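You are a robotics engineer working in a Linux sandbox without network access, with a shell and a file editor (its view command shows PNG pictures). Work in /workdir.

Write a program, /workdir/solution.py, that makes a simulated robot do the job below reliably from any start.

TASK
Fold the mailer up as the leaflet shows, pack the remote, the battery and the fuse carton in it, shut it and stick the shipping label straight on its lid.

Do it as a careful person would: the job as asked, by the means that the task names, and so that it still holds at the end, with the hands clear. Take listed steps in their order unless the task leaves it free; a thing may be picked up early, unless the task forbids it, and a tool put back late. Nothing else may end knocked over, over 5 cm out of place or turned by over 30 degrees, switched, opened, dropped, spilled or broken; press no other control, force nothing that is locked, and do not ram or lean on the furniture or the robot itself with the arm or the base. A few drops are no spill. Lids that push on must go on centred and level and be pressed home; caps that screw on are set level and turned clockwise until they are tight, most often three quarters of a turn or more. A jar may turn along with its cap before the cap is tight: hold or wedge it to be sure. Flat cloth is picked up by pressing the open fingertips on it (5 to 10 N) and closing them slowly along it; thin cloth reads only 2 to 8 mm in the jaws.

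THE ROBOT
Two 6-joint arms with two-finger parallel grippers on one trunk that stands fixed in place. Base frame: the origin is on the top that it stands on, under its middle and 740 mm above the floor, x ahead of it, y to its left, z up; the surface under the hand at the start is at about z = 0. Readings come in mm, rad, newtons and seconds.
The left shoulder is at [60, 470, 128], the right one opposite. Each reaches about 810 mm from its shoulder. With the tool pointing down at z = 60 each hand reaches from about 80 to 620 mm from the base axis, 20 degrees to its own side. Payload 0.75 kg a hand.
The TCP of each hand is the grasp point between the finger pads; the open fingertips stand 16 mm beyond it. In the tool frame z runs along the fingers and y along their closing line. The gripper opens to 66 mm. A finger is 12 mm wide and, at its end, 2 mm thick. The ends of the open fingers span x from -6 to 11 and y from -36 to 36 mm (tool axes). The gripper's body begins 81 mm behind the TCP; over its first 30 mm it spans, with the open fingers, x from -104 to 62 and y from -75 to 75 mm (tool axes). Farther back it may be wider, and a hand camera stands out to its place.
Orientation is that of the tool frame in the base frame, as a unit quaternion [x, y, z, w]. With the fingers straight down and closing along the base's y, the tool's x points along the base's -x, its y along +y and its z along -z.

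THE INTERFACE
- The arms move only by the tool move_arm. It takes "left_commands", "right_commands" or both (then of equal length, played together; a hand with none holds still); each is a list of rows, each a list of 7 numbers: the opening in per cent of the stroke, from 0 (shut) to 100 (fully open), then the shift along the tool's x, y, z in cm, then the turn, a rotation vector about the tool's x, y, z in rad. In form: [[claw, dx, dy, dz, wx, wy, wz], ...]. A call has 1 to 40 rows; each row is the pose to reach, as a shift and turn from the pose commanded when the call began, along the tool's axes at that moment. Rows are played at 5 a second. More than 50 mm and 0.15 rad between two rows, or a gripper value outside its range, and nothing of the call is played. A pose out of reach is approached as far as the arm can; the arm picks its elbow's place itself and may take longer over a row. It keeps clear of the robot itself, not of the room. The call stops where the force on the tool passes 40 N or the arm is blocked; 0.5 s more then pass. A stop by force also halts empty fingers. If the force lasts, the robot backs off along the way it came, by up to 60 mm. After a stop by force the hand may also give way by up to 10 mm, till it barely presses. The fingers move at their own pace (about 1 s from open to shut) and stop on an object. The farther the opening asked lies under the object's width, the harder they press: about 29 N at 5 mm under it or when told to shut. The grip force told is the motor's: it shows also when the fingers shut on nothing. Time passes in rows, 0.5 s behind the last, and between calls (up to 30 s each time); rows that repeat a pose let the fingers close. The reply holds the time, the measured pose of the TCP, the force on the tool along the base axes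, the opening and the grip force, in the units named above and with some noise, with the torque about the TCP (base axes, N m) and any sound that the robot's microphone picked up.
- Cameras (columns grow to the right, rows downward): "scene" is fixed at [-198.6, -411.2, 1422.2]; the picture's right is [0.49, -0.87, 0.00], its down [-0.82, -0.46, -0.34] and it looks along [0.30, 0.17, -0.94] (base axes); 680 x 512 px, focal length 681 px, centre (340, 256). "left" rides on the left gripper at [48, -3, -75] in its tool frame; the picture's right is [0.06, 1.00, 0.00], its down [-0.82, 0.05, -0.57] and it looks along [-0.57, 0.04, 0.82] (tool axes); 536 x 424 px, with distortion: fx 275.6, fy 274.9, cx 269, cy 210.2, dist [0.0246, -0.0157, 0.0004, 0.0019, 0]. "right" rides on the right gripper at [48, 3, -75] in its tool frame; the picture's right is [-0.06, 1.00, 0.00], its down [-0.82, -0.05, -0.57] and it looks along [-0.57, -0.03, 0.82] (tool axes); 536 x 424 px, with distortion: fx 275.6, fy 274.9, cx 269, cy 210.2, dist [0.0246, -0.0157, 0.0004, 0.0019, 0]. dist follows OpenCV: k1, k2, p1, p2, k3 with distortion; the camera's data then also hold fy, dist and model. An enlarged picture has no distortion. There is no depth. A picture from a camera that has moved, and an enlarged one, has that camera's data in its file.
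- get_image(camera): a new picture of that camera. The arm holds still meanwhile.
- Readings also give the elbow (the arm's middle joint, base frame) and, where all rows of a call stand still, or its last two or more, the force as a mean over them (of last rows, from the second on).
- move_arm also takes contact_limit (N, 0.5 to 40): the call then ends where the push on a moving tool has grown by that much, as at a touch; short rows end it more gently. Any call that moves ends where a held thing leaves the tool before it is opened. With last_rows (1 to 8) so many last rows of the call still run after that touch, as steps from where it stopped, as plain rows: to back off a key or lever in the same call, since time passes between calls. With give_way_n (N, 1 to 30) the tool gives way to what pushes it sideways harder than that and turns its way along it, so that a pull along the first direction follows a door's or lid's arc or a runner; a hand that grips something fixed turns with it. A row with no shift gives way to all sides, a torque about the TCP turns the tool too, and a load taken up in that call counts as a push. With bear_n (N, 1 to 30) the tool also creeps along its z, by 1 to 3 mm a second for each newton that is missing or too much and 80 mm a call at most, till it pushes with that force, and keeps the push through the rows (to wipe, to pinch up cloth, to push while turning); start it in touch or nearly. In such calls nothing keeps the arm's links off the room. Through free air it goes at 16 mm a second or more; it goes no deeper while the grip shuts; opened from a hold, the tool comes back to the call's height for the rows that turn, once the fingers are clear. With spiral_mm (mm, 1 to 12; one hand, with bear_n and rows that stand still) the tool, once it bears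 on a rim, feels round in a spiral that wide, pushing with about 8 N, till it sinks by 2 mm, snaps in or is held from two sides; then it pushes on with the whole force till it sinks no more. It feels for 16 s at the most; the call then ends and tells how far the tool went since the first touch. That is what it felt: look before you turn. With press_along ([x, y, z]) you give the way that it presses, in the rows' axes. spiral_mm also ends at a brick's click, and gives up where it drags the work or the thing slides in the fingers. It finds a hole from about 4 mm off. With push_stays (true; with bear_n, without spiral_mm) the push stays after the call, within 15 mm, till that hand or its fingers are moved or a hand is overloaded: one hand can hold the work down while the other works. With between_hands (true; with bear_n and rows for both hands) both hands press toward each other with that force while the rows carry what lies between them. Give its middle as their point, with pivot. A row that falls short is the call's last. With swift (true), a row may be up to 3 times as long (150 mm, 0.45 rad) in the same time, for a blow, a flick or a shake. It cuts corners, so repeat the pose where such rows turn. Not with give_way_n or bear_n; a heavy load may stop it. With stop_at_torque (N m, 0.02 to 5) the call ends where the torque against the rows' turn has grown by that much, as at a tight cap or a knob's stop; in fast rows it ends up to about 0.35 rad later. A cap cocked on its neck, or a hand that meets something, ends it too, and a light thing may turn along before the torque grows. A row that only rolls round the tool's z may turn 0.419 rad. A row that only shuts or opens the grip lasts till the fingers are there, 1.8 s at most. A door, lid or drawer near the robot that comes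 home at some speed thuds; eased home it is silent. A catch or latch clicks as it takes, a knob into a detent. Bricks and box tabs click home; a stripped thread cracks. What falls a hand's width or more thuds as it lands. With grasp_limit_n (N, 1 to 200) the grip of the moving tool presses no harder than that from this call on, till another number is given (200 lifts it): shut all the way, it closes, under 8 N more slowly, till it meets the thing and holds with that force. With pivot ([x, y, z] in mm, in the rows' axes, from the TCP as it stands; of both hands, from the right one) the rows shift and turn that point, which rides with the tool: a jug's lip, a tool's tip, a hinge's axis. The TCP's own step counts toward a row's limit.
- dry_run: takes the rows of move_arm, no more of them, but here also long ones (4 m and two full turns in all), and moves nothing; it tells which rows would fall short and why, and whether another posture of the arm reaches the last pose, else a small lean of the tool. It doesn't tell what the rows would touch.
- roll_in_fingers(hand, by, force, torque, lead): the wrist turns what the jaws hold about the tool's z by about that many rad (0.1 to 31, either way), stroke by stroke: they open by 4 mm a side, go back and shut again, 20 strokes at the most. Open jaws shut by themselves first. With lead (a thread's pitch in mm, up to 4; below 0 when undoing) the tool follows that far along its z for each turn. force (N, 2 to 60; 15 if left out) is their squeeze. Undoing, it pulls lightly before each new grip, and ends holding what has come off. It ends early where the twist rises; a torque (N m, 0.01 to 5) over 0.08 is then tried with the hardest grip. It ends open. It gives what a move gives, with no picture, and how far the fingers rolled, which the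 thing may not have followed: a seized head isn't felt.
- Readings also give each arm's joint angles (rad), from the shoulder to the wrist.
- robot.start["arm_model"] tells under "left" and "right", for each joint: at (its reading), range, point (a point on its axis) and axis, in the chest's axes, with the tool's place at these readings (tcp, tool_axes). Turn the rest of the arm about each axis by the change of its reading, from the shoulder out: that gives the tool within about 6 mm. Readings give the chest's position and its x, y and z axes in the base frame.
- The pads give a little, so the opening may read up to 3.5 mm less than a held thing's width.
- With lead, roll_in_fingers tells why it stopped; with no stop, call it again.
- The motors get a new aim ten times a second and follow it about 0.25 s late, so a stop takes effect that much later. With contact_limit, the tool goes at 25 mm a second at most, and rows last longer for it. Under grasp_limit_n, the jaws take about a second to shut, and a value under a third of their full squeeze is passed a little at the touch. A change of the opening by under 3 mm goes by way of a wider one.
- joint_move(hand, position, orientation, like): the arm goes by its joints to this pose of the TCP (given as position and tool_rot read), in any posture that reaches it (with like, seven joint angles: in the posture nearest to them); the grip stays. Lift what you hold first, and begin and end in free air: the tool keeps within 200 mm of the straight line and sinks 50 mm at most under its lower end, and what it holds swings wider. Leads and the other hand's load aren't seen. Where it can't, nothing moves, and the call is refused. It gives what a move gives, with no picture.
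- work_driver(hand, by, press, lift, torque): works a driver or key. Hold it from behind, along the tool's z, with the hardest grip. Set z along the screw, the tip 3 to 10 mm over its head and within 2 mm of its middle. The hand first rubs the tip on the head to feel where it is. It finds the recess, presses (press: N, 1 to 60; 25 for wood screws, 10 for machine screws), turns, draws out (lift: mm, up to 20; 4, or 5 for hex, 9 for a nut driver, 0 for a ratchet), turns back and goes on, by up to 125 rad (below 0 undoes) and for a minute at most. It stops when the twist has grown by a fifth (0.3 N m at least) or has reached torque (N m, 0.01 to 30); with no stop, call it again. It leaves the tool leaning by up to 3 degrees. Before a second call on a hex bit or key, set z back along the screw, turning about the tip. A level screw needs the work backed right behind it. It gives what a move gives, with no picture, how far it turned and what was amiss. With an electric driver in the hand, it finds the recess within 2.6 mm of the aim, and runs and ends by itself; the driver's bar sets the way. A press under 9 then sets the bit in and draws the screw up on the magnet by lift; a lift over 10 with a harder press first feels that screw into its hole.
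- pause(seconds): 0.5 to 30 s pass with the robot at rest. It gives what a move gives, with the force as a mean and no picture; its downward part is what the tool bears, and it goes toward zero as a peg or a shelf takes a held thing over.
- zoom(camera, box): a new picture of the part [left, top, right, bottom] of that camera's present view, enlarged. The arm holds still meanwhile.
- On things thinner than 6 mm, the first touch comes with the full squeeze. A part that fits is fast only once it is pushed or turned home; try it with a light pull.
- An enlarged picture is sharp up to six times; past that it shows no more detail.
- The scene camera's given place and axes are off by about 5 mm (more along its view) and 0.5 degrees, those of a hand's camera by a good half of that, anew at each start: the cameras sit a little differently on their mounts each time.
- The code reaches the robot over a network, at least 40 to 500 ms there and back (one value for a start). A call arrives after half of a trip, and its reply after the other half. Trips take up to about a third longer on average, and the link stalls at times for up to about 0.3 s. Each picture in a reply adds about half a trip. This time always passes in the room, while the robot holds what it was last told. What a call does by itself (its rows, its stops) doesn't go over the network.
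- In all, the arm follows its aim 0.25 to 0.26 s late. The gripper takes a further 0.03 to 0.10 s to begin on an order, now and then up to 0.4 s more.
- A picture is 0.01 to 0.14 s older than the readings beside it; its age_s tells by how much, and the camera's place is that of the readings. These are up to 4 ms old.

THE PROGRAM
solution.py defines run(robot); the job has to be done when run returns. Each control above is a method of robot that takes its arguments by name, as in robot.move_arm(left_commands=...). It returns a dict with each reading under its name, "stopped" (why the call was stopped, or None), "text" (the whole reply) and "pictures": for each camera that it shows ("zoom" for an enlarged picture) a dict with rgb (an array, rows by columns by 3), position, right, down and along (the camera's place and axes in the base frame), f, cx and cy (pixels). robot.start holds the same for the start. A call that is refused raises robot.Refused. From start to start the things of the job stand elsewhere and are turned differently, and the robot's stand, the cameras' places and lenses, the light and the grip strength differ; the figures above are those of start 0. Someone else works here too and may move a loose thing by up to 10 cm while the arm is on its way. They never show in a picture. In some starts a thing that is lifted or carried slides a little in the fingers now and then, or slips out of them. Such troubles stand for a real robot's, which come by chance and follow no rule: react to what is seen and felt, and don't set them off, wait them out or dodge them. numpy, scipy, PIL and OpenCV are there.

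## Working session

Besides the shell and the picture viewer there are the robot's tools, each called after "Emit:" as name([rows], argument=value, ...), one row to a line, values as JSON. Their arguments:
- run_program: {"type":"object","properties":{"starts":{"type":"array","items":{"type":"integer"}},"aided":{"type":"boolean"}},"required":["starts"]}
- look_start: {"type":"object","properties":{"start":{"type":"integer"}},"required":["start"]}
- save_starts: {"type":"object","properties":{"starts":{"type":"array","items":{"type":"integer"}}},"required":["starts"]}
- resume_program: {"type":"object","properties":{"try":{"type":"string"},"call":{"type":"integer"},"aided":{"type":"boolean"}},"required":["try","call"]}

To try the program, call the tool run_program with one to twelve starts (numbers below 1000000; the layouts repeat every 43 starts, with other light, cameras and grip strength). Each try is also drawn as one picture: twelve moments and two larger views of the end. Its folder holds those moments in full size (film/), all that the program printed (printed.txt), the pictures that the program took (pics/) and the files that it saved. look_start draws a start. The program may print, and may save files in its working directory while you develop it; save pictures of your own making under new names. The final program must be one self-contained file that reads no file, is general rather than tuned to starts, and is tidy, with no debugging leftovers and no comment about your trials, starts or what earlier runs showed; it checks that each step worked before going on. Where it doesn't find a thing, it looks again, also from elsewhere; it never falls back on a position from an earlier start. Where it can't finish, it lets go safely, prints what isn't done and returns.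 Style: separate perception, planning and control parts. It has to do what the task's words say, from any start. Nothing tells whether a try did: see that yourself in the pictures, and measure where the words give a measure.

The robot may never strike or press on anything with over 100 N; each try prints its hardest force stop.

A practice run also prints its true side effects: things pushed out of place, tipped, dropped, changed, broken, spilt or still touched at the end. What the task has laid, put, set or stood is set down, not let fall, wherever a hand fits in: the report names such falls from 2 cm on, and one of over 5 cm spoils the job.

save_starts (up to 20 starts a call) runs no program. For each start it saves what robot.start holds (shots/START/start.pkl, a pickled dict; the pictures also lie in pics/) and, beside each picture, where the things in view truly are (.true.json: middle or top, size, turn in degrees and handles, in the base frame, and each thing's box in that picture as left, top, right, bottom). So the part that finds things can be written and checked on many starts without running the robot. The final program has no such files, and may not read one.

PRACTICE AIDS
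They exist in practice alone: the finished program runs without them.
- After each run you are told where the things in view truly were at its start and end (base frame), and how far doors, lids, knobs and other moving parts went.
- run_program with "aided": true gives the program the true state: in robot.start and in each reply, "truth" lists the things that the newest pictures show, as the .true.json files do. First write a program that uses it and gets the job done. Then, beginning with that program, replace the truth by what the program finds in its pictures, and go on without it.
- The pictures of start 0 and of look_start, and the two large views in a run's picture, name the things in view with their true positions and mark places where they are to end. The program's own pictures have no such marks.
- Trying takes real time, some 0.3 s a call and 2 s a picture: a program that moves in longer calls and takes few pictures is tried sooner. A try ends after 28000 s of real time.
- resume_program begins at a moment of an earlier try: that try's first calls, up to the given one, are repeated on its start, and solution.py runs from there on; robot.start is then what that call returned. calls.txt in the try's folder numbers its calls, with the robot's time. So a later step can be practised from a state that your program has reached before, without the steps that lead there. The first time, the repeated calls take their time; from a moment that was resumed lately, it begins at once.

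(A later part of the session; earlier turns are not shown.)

View /tmp/m0.png

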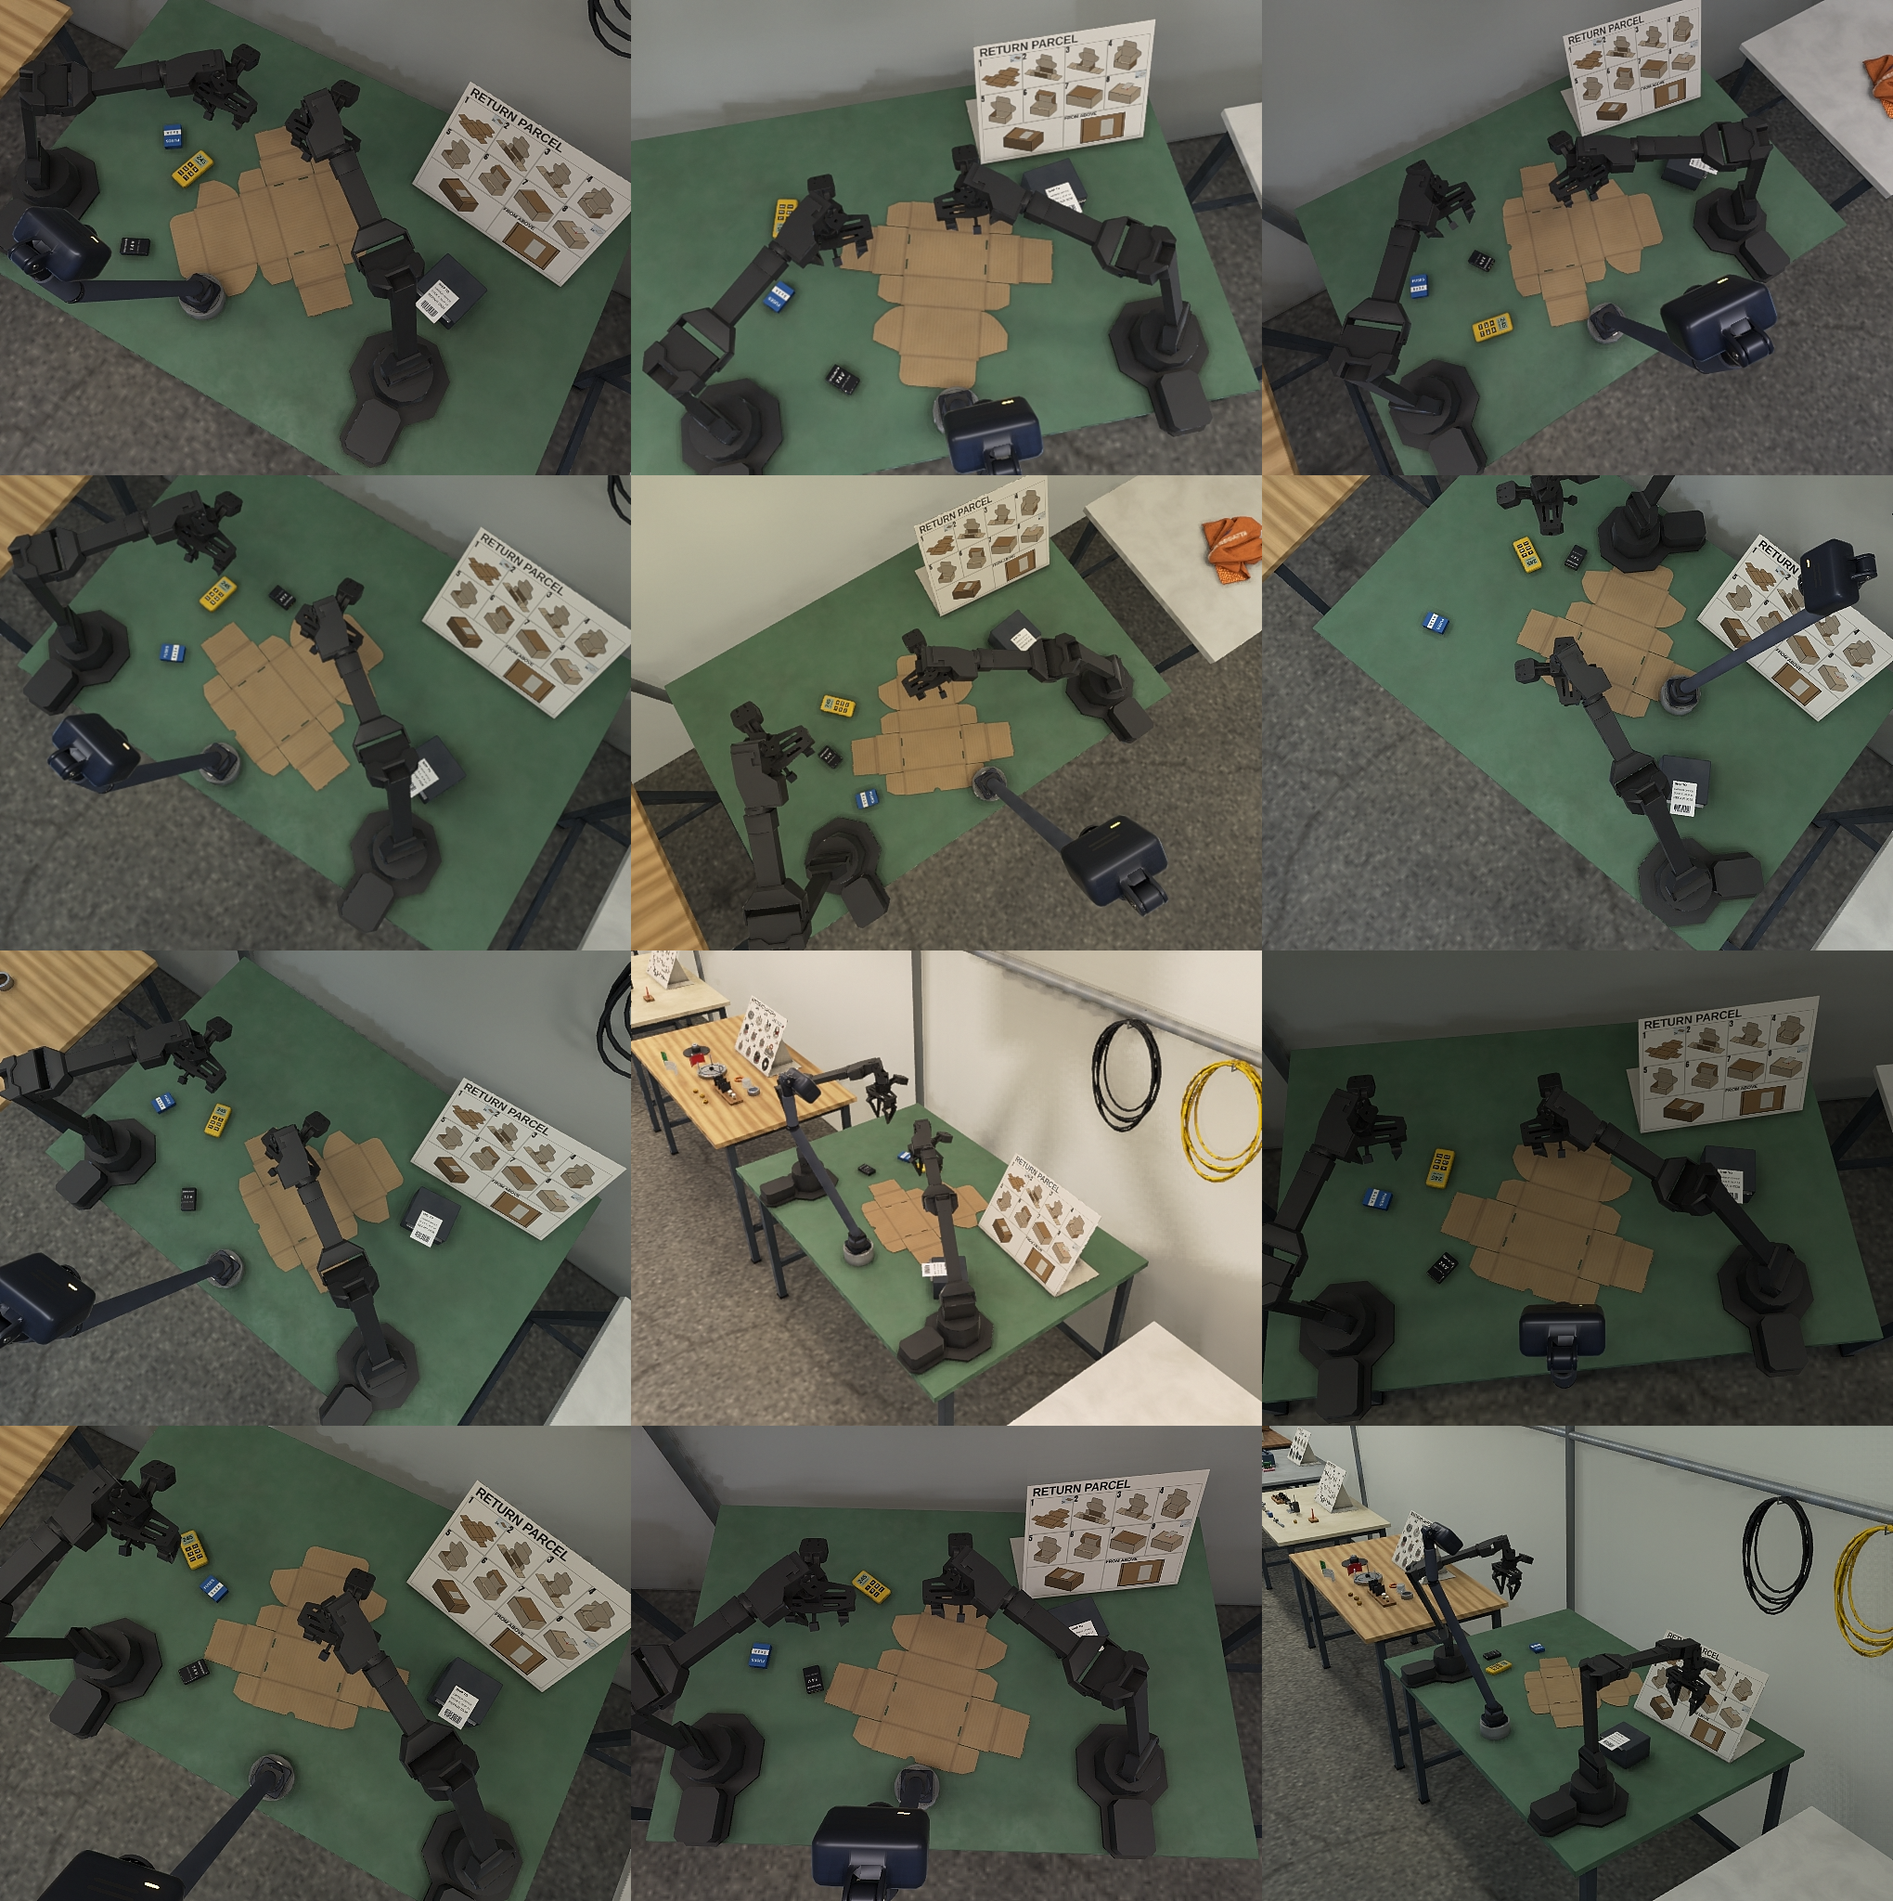

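View /tmp/m1.png

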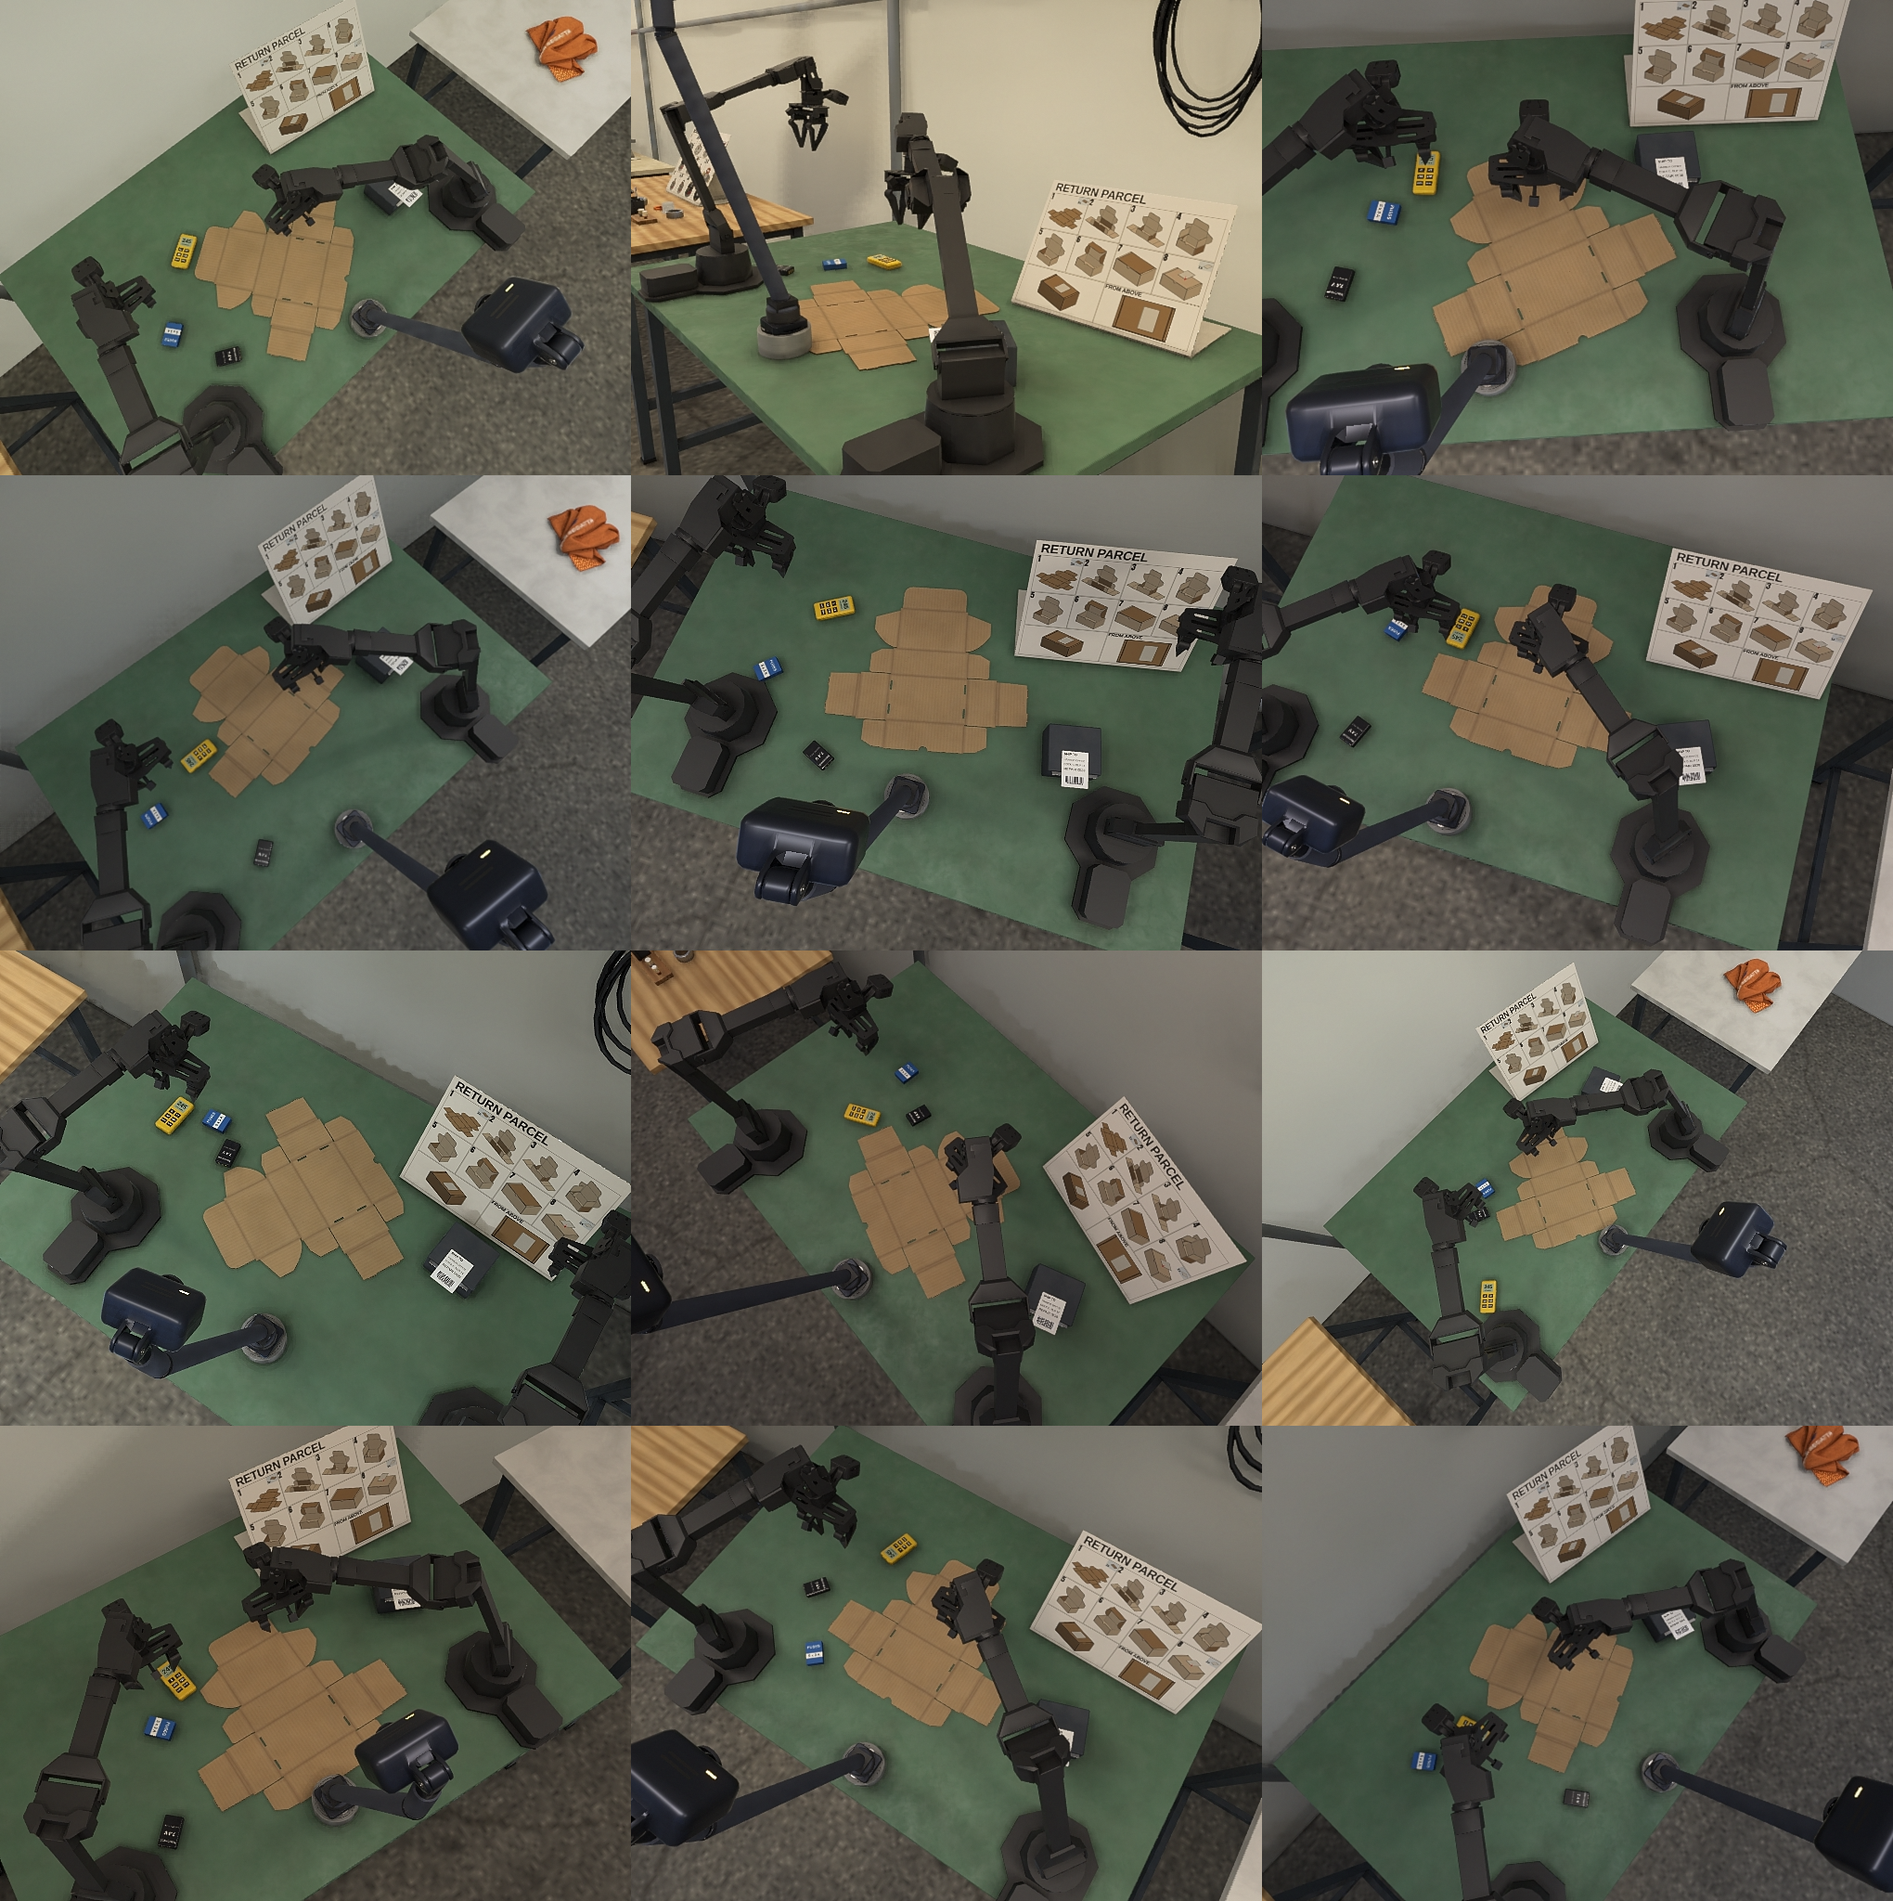

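View /tmp/m2.png

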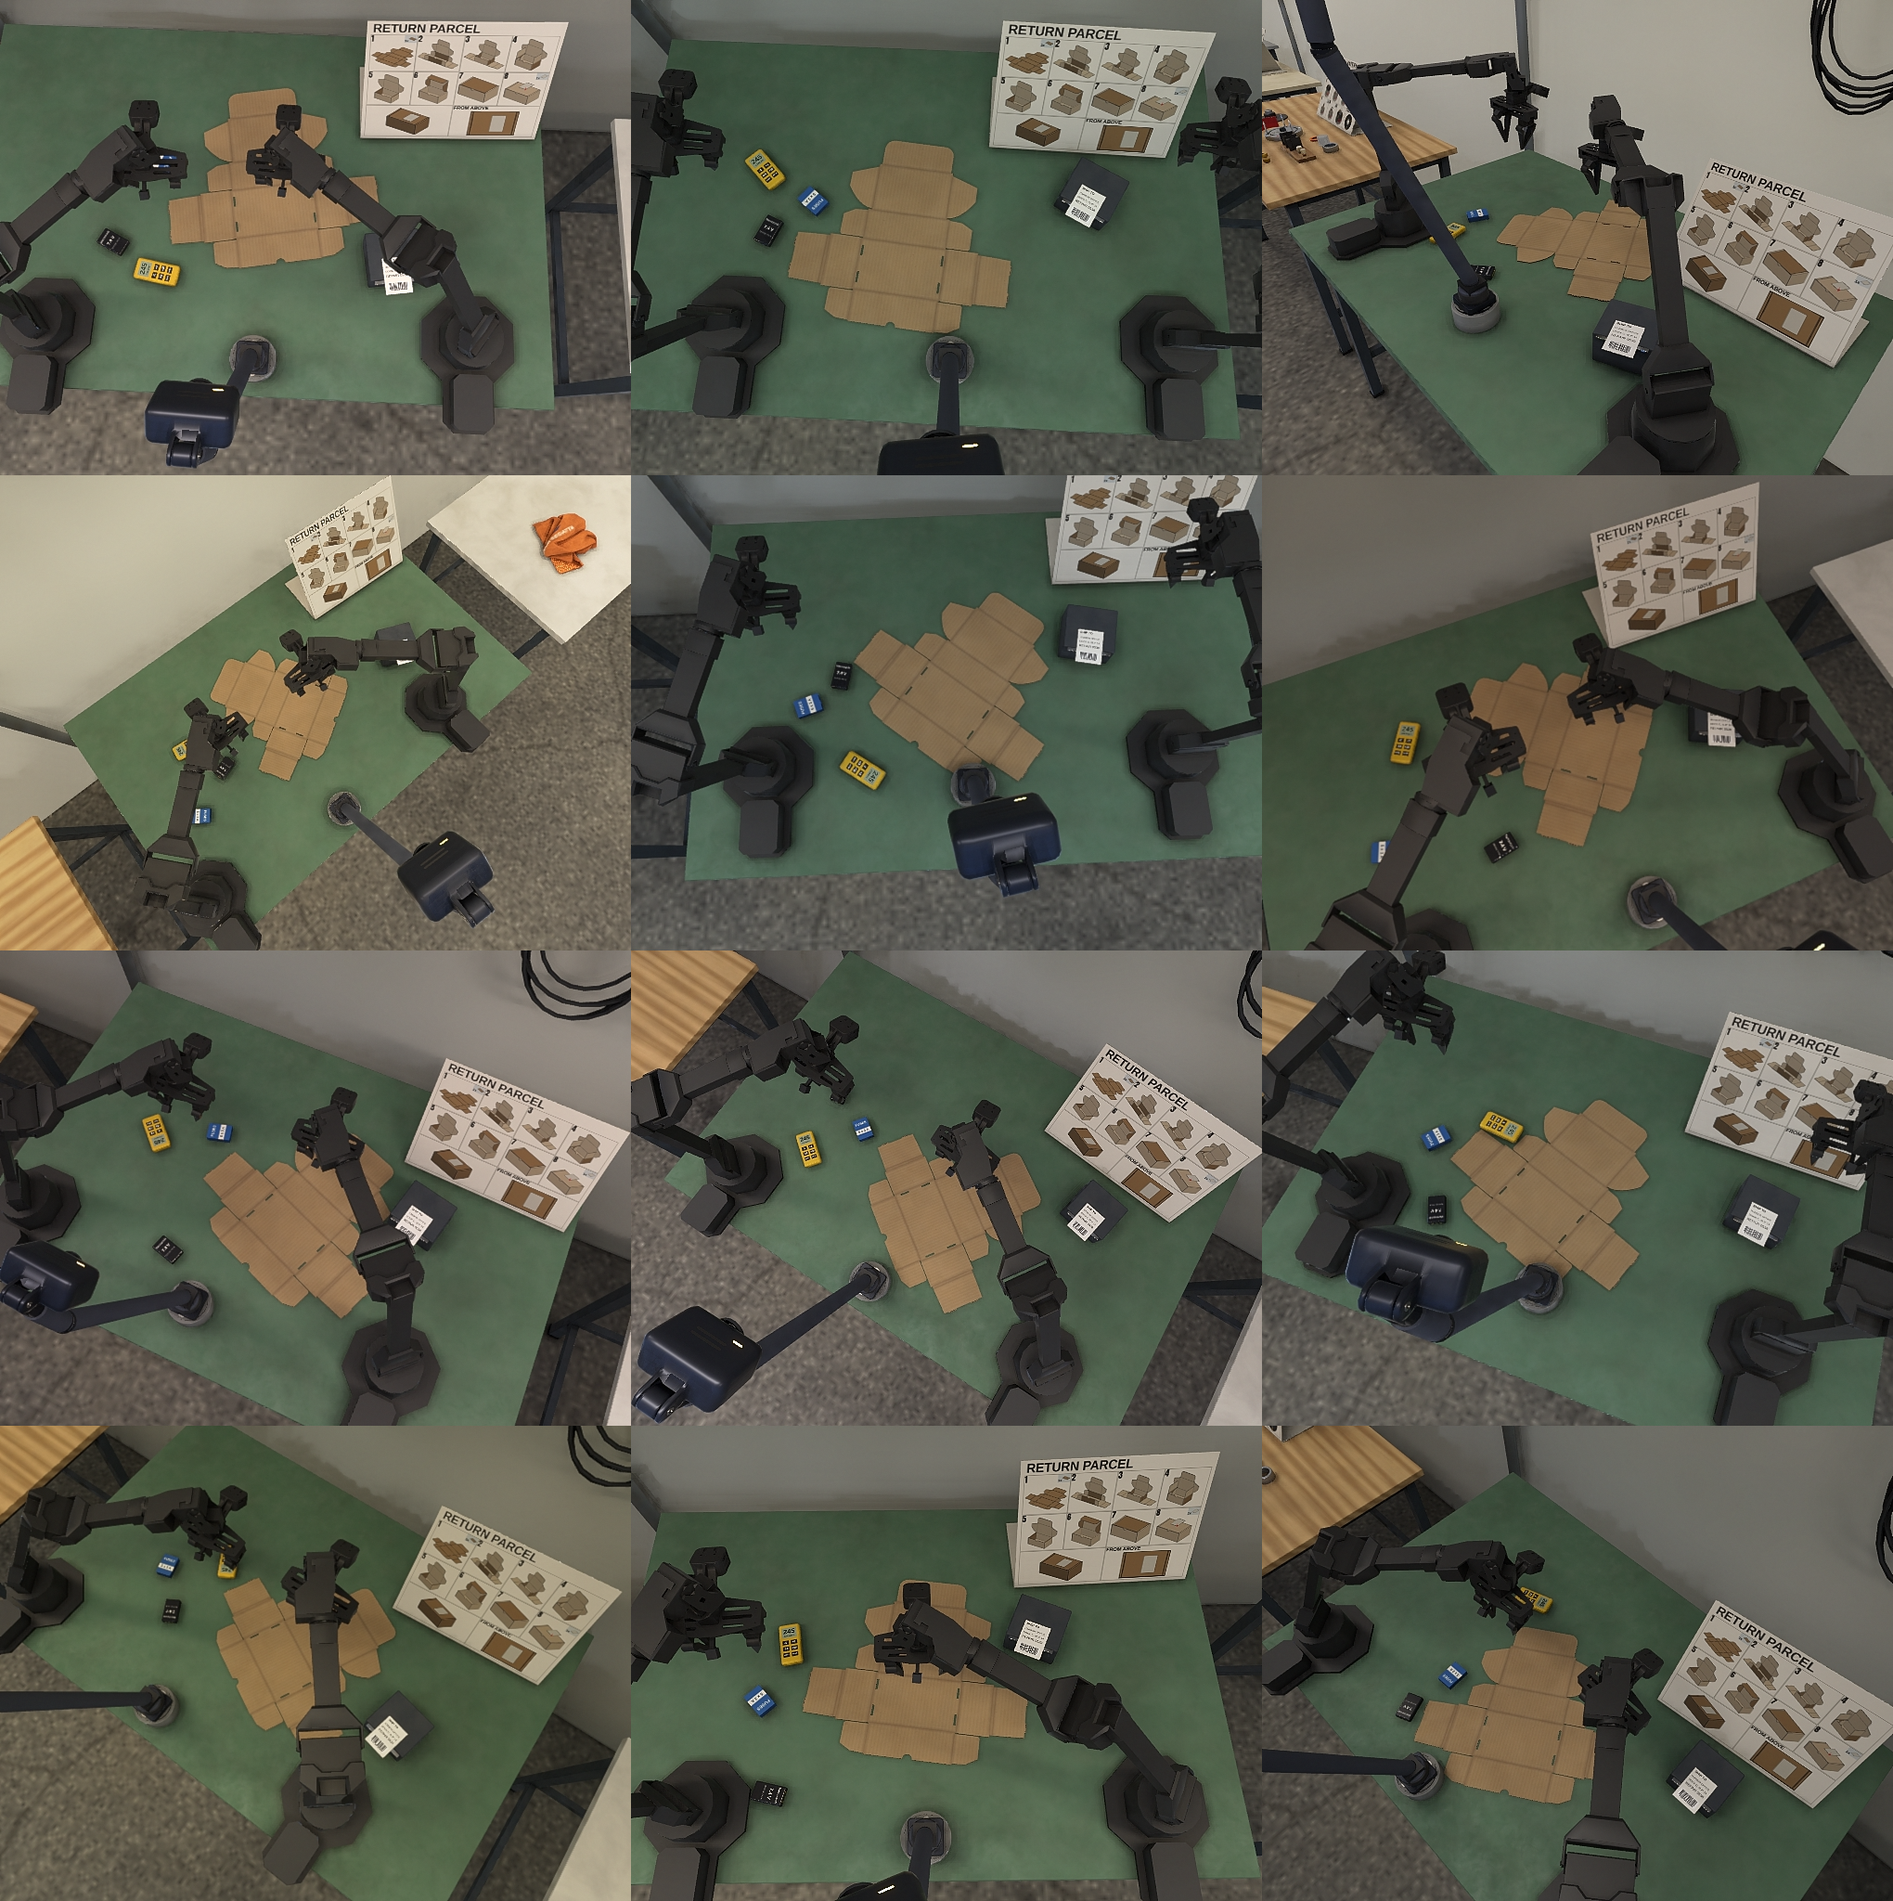

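View /tmp/m3.png

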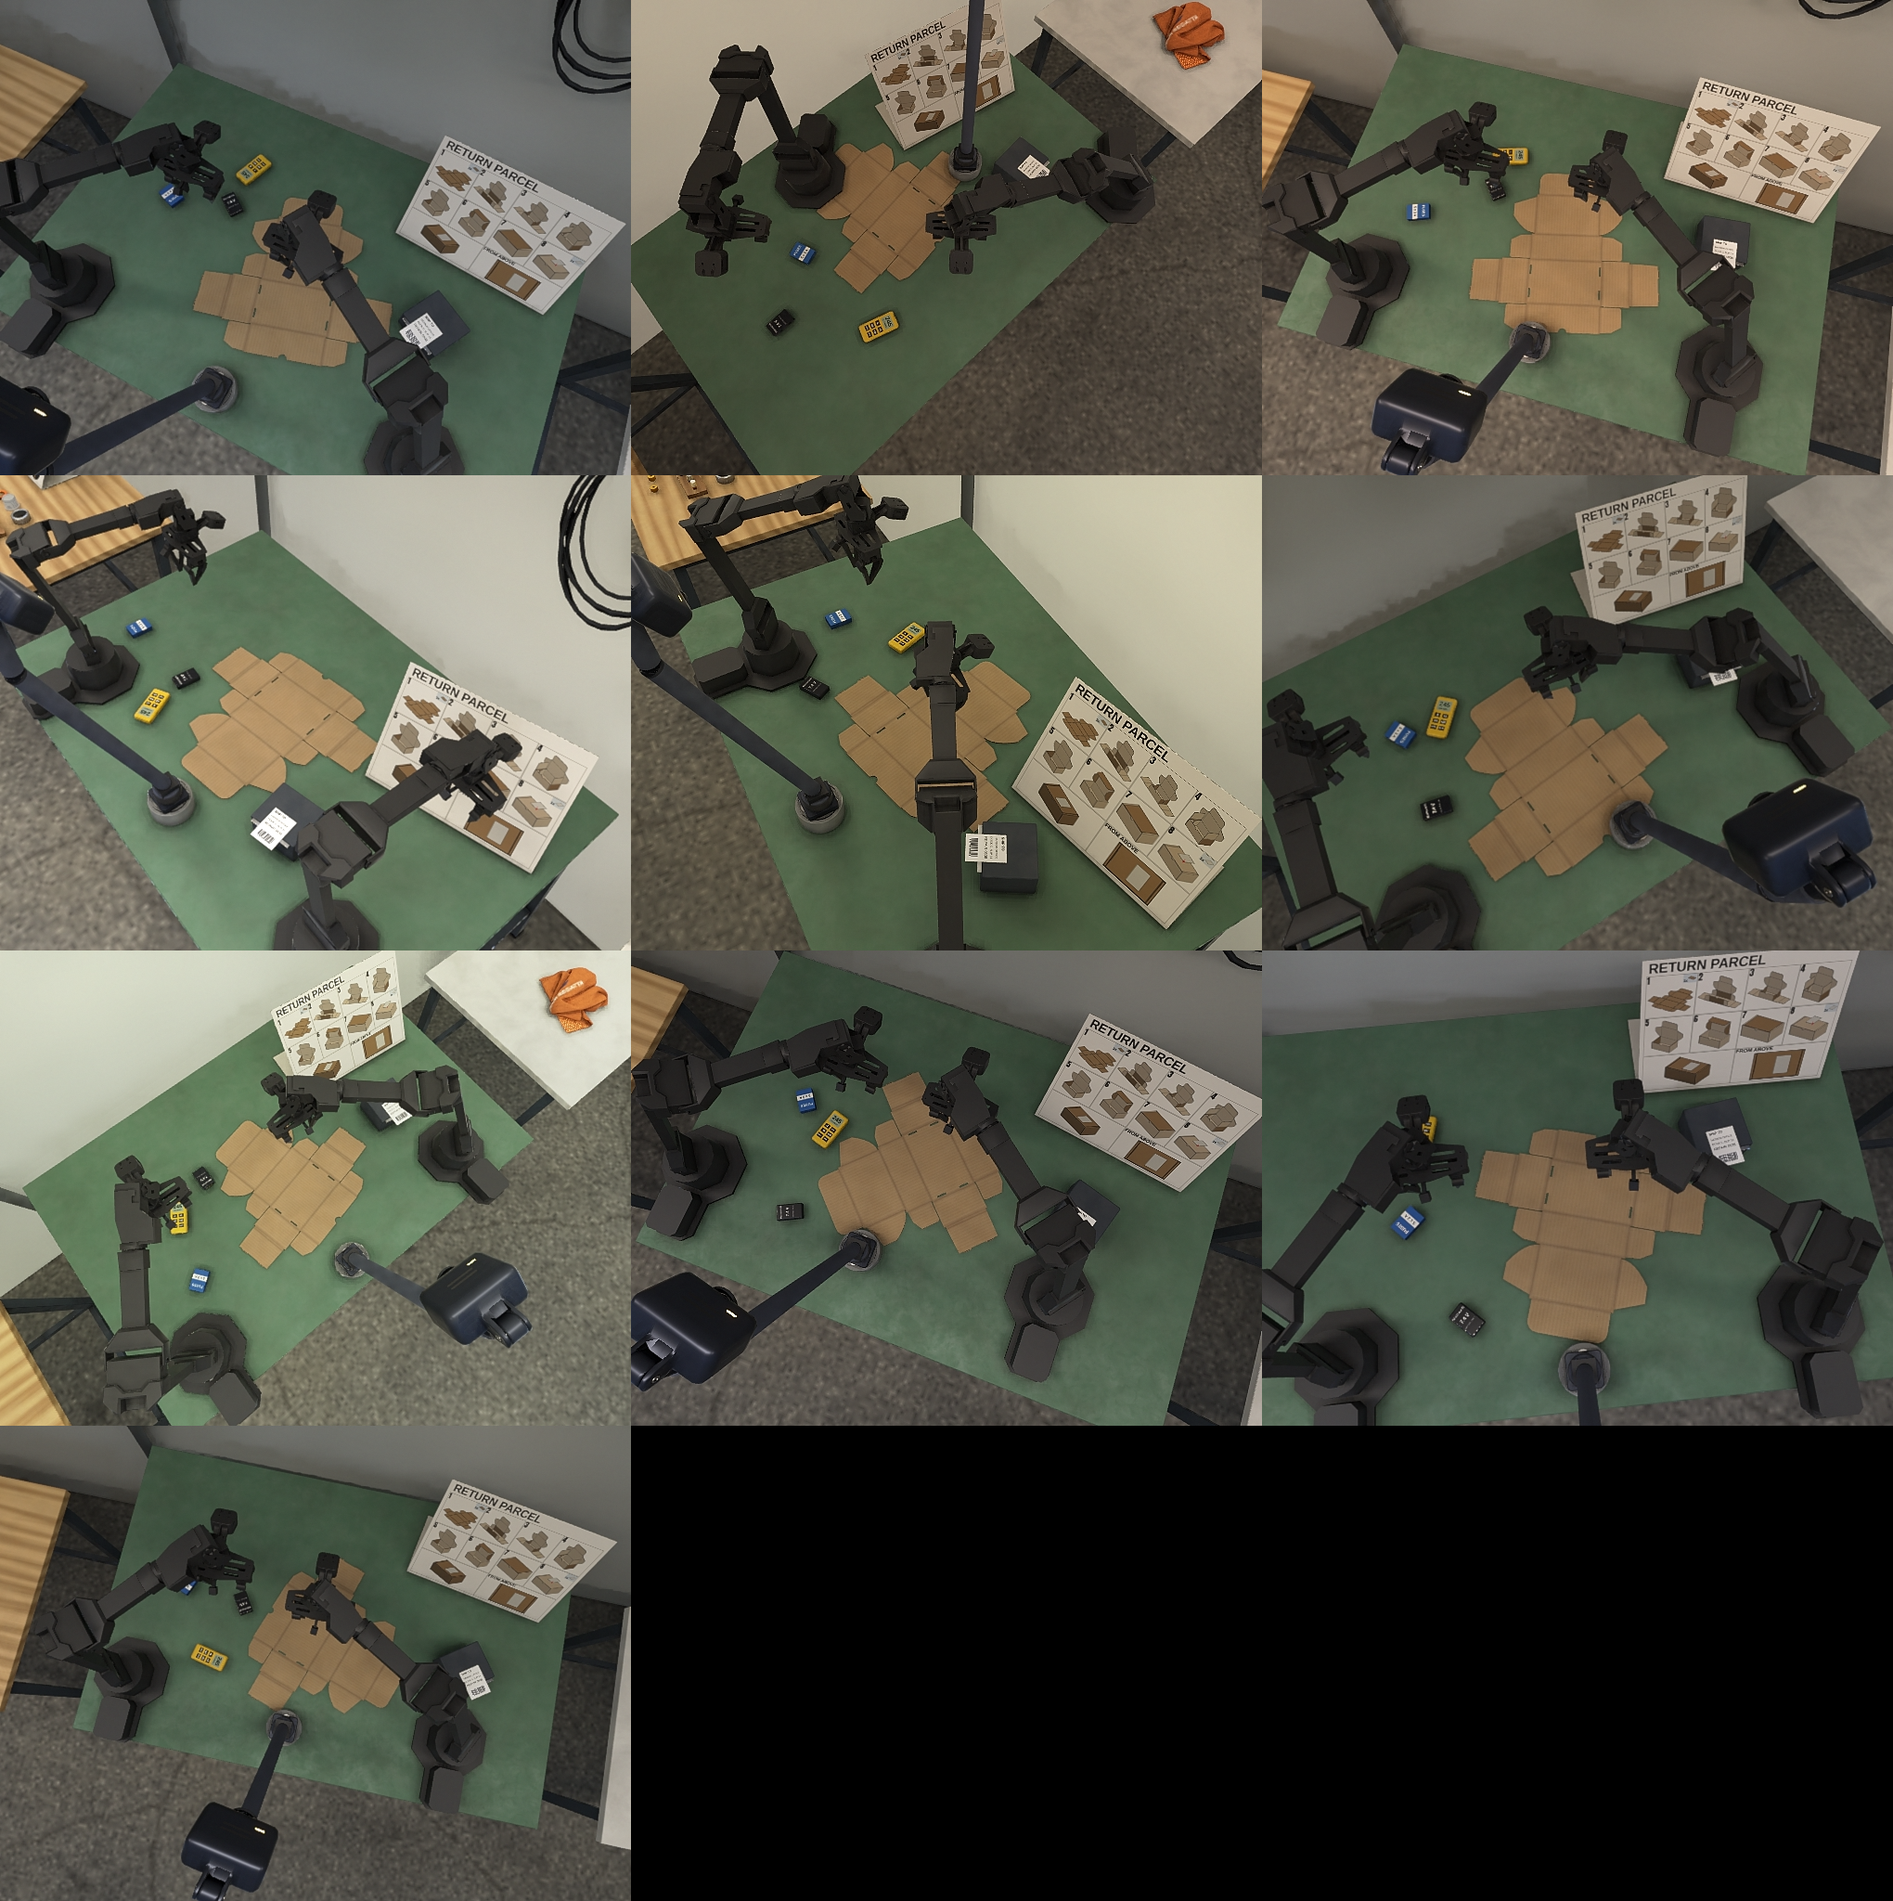

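```bash
cd /workdir; cat > solution.py <<'E'
import numpy as np, json, pickle
def run(robot):
    r=robot.zoom(camera='scene', box=[380,10,640,190]); print(r['text']); print({k:(v if k!='rgb' else v.shape) for k,v in r['pictures']['zoom'].items()})
    for b in [[395,30,510,116],[505,35,620,121],[385,75,500,161],[490,80,610,170],[150,130,450,370],[430,160,560,260],[160,235,290,335],[290,250,420,360],[225,145,385,260]]:
        r=robot.zoom(camera='scene', box=b)
    print(json.dumps(robot.start['truth']))
    r=robot.move_arm(left_commands=[[0,0,0,1,0,0,0]])
    print(r.keys(), r['pictures'].keys()); print(r['text'])
    r=robot.dry_run(left_commands=[[0,0,0,1,0,0,0]])
    print(r.keys()); print(r['text'])
    r=robot.pause(seconds=1)
    print(r.keys()); print(r['text'])
    print([a for a in dir(robot) if not a.startswith('_')])
E
```

```text
(no output)
```

Emit:
run_program(starts=[25], aided=true)

```text
start 25: the program ran to its end; ended at 4 s after 13 calls; force stops 0; side effects: none; picture: runs/004_start25/film.png
truly, at the start (base frame, mm): mailer middle [196.0, 121.0, 2.0], turned -95.0 degrees; remote middle [418.0, 455.0, 8.0], turned -45.0 degrees; mailer inside top [200.0, 121.0, 3.0], turned -95.0 degrees; battery middle [269.0, 426.0, 8.0], turned -113.0 degrees; fuse carton middle [345.0, 333.0, 8.0], turned 141.0 degrees; shipping label middle [341.0, -280.0, 75.0], turned -118.0 degrees; label feeder middle [378.0, -301.0, 38.0], turned -118.0 degrees; leaflet middle [595.0, -284.0, 133.0], turned -91.0 degrees; mailer left inner wall middle [216.0, 331.0, 2.0], turned to 0.0 degrees (shut 90.0, open 0.0); mailer left wall top middle [212.0, 293.0, 2.0], turned to 0.0 degrees (shut 90.0, open 0.0); mailer left back ear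 middle [300.0, 233.0, 2.0], turned to 0.0 degrees (shut 90.0, open 0.0); mailer left outer wall middle [209.0, 255.0, 2.0], turned to -0.0 degrees (shut 90.0, open 0.0); mailer left lid wing middle [393.0, 217.0, 2.0], turned to 0.0 degrees (shut 90.0, open 0.0); mailer left front ear middle [115.0, 251.0, 2.0], turned to -0.0 degrees (shut 90.0, open 0.0)
truly, at the end (base frame, mm): mailer middle [196.0, 121.0, 2.0], turned -95.0 degrees; remote middle [418.0, 455.0, 8.0], turned -45.0 degrees; mailer inside top [200.0, 121.0, 3.0], turned -95.0 degrees; battery middle [269.0, 426.0, 8.0], turned -113.0 degrees; fuse carton middle [345.0, 333.0, 8.0], turned 141.0 degrees; shipping label middle [341.0, -280.0, 75.0], turned -118.0 degrees; label feeder middle [378.0, -301.0, 38.0], turned -118.0 degrees; leaflet middle [595.0, -284.0, 133.0], turned -91.0 degrees; mailer left inner wall middle [216.0, 331.0, 2.0], turned to 0.0 degrees (shut 90.0, open 0.0); mailer left wall top middle [212.0, 293.0, 2.0], turned to 0.0 degrees (shut 90.0, open 0.0); mailer left back ear middle [300.0, 233.0, 2.0], turned to 0.0 degrees (shut 90.0, open 0.0); mailer left outer wall middle [209.0, 255.0, 2.0], turned to -0.0 degrees (shut 90.0, open 0.0); mailer left lid wing middle [393.0, 217.0, 2.0], turned to 0.0 degrees (shut 90.0, open 0.0); mailer left front ear middle [115.0, 251.0, 2.0], turned to -0.0 degrees (shut 90.0, open 0.0)
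truly, parts that move: mailer left inner wall turns from 90 (shut) to 0 (open) degrees: 0 at the start, 0 to 0 on the way, 0 at the end; mailer left wall top turns from 90 (shut) to 0 (open) degrees: 0 at the start, 0 to 0 on the way, 0 at the end; mailer left back ear turns from 90 (shut) to 0 (open) degrees: 0 at the start, 0 to 0 on the way, 0 at the end; mailer left outer wall turns from 90 (shut) to 0 (open) degrees: -0 at the start, -0 to -0 on the way, -0 at the end; mailer left lid wing turns from 90 (shut) to 0 (open) degrees: 0 at the start, 0 to 0 on the way, 0 at the end; mailer left front ear turns from 90 (shut) to 0 (open) degrees: -0 at the start, -0 to -0 on the way, -0 at the end
hut_open": [90.0, 0.0]}]
dict_keys(['stopped', 'text', 'time_s', 'left_position', 'left_tool_rot', 'left_force', 'left_moment', 'left_width', 'left_gripper_force', 'left_joint angles', 'left_elbow', 'right_position', 'right_tool_rot', 'right_force', 'right_moment', 'right_width', 'right_gripper_force', 'right_joint angles', 'right_elbow', "left joints allow a turn about the tool's z of", 'chest position', 'chest axes', 'truth', 'pictures']) dict_keys([])
time_s: 2.2
left_position: [324.2, 478.7, 256.9]
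left_tool_rot: [0.0, 1.0, 0.0, -0.004]
left_force: [3.2, 0.4, 2.5]
left_moment: [0.0, 0.19, -0.01]
left_width: 0.0
left_gripper_force: 22.7
left_joint angles: [-0.033, -0.304, 0.0, 1.792, -0.002, 1.662, -0.033]
left_elbow: [24.7, 469.8, 432.8]
right_position: [395.6, -470.3, 204.3]
right_tool_rot: [-0.002, 1.0, -0.002, -0.005]
right_force: [-0.7, 0.4, 0.0]
right_moment: [0.03, 0.05, 0.03]
right_width: 66.1
right_gripper_force: 0.0
right_joint angles: [0.0, -0.068, 0.0, 1.73, -0.003, 1.491, -0.003]
right_elbow: [97.1, -471.0, 431.1]
left joints allow a turn about the tool's z of: [2.967, -2.967]
chest position: [-0.0, -0.1, 128.0]
chest axes: [[1.0, 0.0, 0.0], [0.0, 1.0, 0.0], [0.0, 0.0, 1.0]]
dict_keys(['stopped', 'text', 'every row is in reach', 'truth', 'pictures'])
every row is in reach
dict_keys(['stopped', 'text', 'time_s', 'left_position', 'left_tool_rot', 'left_force', 'left_mean force', 'left_moment', 'left_width', 'left_gripper_force', 'left_joint angles', 'left_elbow', 'right_position', 'right_tool_rot', 'right_force', 'right_mean force', 'right_moment', 'right_width', 'right_gripper_force', 'right_joint angles', 'right_elbow', 'chest position', 'chest axes', 'truth', 'pictures'])
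time_s: 3.9
left_position: [324.1, 478.7, 256.6]
left_tool_rot: [0.0, 1.0, 0.0, -0.005]
left_force: [2.9, -0.7, 3.5]
left_mean force: [3.06, 0.39, 2.93]
left_moment: [0.0, 0.12, 0.01]
left_width: 0.0
left_gripper_force: 23.7
left_joint angles: [-0.033, -0.304, 0.0, 1.794, -0.002, 1.662, -0.033]
left_elbow: [24.7, 469.8, 432.8]
right_position: [395.6, -470.3, 204.3]
right_tool_rot: [-0.002, 1.0, -0.002, -0.005]
right_force: [0.0, 0.3, -0.5]
right_mean force: [-0.01, 0.05, 0.55]
right_moment: [0.02, 0.03, 0.05]
right_width: 66.1
right_gripper_force: 0.0
right_joint angles: [0.0, -0.068, 0.0, 1.73, -0.003, 1.491, -0.003]
right_elbow: [97.1, -471.0, 431.1]
chest position: [-0.0, -0.1, 128.0]
chest axes: [[1.0, 0.0, 0.0], [0.0, 1.0, 0.0], [0.0, 0.0, 1.0]]
['Refused', 'start']
```

```bash
cd /workdir; ls runs/004_start25 runs/004_start25/*/; head -c 1500 runs/004_start25/printed.txt; cat runs/004_start25/calls.txt; python3 -c "
from PIL import Image
import glob
fs=sorted(glob.glob('runs/004_start25/pics/*zoom*.png'))
print([(f,Image.open(f).size) for f in fs])
"
```

```text
runs/004_start25:
calls.txt
film
film.png
pics
printed.txt
solution.py

runs/004_start25/film/:
00_0s.png
01_0s.png
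02_0s.png
03_0s.png
04_0s.png
05_0s.png
06_4s.png
07_4s.png
08_4s.png
09_4s.png
10_4s.png
11_4s.png

runs/004_start25/pics/:
000_left.json
000_left.png
000_right.json
000_right.png
000_scene.json
000_scene.png
001_zoom.json
001_zoom.png
002_zoom.json
002_zoom.png
003_zoom.json
003_zoom.png
004_zoom.json
004_zoom.png
005_zoom.json
005_zoom.png
006_zoom.json
006_zoom.png
007_zoom.json
007_zoom.png
008_zoom.json
008_zoom.png
009_zoom.json
009_zoom.png
010_zoom.json
010_zoom.png
2.62 times; it has an f, cx and cy of its own
{'position': array([ -31.2,    8.5, 1127.3]), 'right': array([ 0.0432, -0.9991,  0.    ]), 'down': array([-0.9674, -0.0418, -0.2499]), 'along': array([ 0.2497,  0.0108, -0.9683]), 'f': 1435.4, 'cx': -104.6, 'cy': 664.0, 'age_s': 0.029, 'rgb': (512, 680, 3)}
[{"name": "mailer", "centre": [196.0, 121.0, 2.0], "size": [196.0, 118.0, 3.0], "yaw": -95.0, "tilt": 0, "foot_top_z": [0.0, 3.0]}, {"name": "remote", "centre": [418.0, 455.0, 8.0], "size": [48.0, 100.0, 16.0], "yaw": -45.0, "tilt": 0, "foot_top_z": [0.0, 17.0]}, {"name": "mailer inside", "top": [200.0, 121.0, 3.0], "size": [152.0, 91.0], "yaw": -95.0}, {"name": "battery", "centre": [269.0, 426.0, 8.0], "size": [40.0, 66.0, 16.0], "yaw": -113.0, "tilt": 0, "foot_top_z": [0.0, 16.0]}, {"name": "fuse carton", "centre": [345.0, 333.0, 8.0], "size": [42.0, 60.0, 16.0], "yaw": 141.0, "tilt": 0, "foot_top_z": [0.0, 16.0]}, {"name": "shipping label", "centre": [341.0, -280.0, 75.0], "size": [58.0, 80.0, 0.0], "yaw": -118.0, "tilt": 0, "foot_top_z": [75.0, 76.0]}, {"name": "label feeder", "centre": [378.0, -301.0, 38.0], "size": [120.0, 118.0, 75.0], "yaw": -118.0, "tilt": 0, "foot_top_z": [0.0, 75.0]}, {"name": "leaflet", "centre": [595.0, -284.0, 133.0], "size": [420.0, 193.0, 265.0], "yaw": -91.0, "tilt": 0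, "foot_top_z": [0.0, 265.0]}, {"name": "mailer left inner wall", "centre": [216.0, 331.0, 2.0], "handles": [[218.0, 359.0, 2.0]], "moves": "turns", "axis": [1.0, -0.09, 0.0], "pi1 0.1 s zoom
2 0.2 s zoom
3 0.3 s zoom
4 0.4 s zoom
5 0.5 s zoom
6 0.5 s zoom
7 0.6 s zoom
8 0.7 s zoom
9 0.8 s zoom
10 0.9 s zoom
11 2.2 s move_arm
12 2.3 s dry_run
13 3.9 s pause
[('runs/004_start25/pics/001_zoom.png', (680, 512)), ('runs/004_start25/pics/002_zoom.png', (680, 512)), ('runs/004_start25/pics/003_zoom.png', (680, 512)), ('runs/004_start25/pics/004_zoom.png', (680, 512)), ('runs/004_start25/pics/005_zoom.png', (680, 512)), ('runs/004_start25/pics/006_zoom.png', (680, 512)), ('runs/004_start25/pics/007_zoom.png', (680, 512)), ('runs/004_start25/pics/008_zoom.png', (680, 512)), ('runs/004_start25/pics/009_zoom.png', (680, 512)), ('runs/004_start25/pics/010_zoom.png', (680, 512))]
```

```bash
cd /workdir; mkdir -p tools; cat > tools/mont.py <<'E'
#!/usr/bin/env python3
"""mont.py out cols scale files..."""
import sys, os
from PIL import Image, ImageDraw
out,cols,sc=sys.argv[1],int(sys.argv[2]),float(sys.argv[3]); fs=sys.argv[4:]
ims=[Image.open(f).convert('RGB') for f in fs]
w=int(max(i.width for i in ims)*sc); h=int(max(i.height for i in ims)*sc)
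M=Image.new('RGB',(w*cols,h*((len(ims)+cols-1)//cols)))
for k,(f,i) in enumerate(zip(fs,ims)):
    i=i.resize((int(i.width*sc),int(i.height*sc)),Image.LANCZOS)
    g=float(os.environ.get('G',1))
    if g!=1: i=i.point(lambda v:int(255*(v/255)**g))
    ImageDraw.Draw(i).text((3,3),os.path.basename(f)[:-4],fill=(255,255,0))
    M.paste(i,(w*(k%cols),h*(k//cols)))
M.save(out)
E
chmod +x tools/mont.py; P=runs/004_start25/pics; tools/mont.py /tmp/a.png 2 1 $P/00[2-5]_zoom.png; tools/mont.py /tmp/b.png 2 1 $P/00[6-9]_zoom.png
```

```text
(no output)
```

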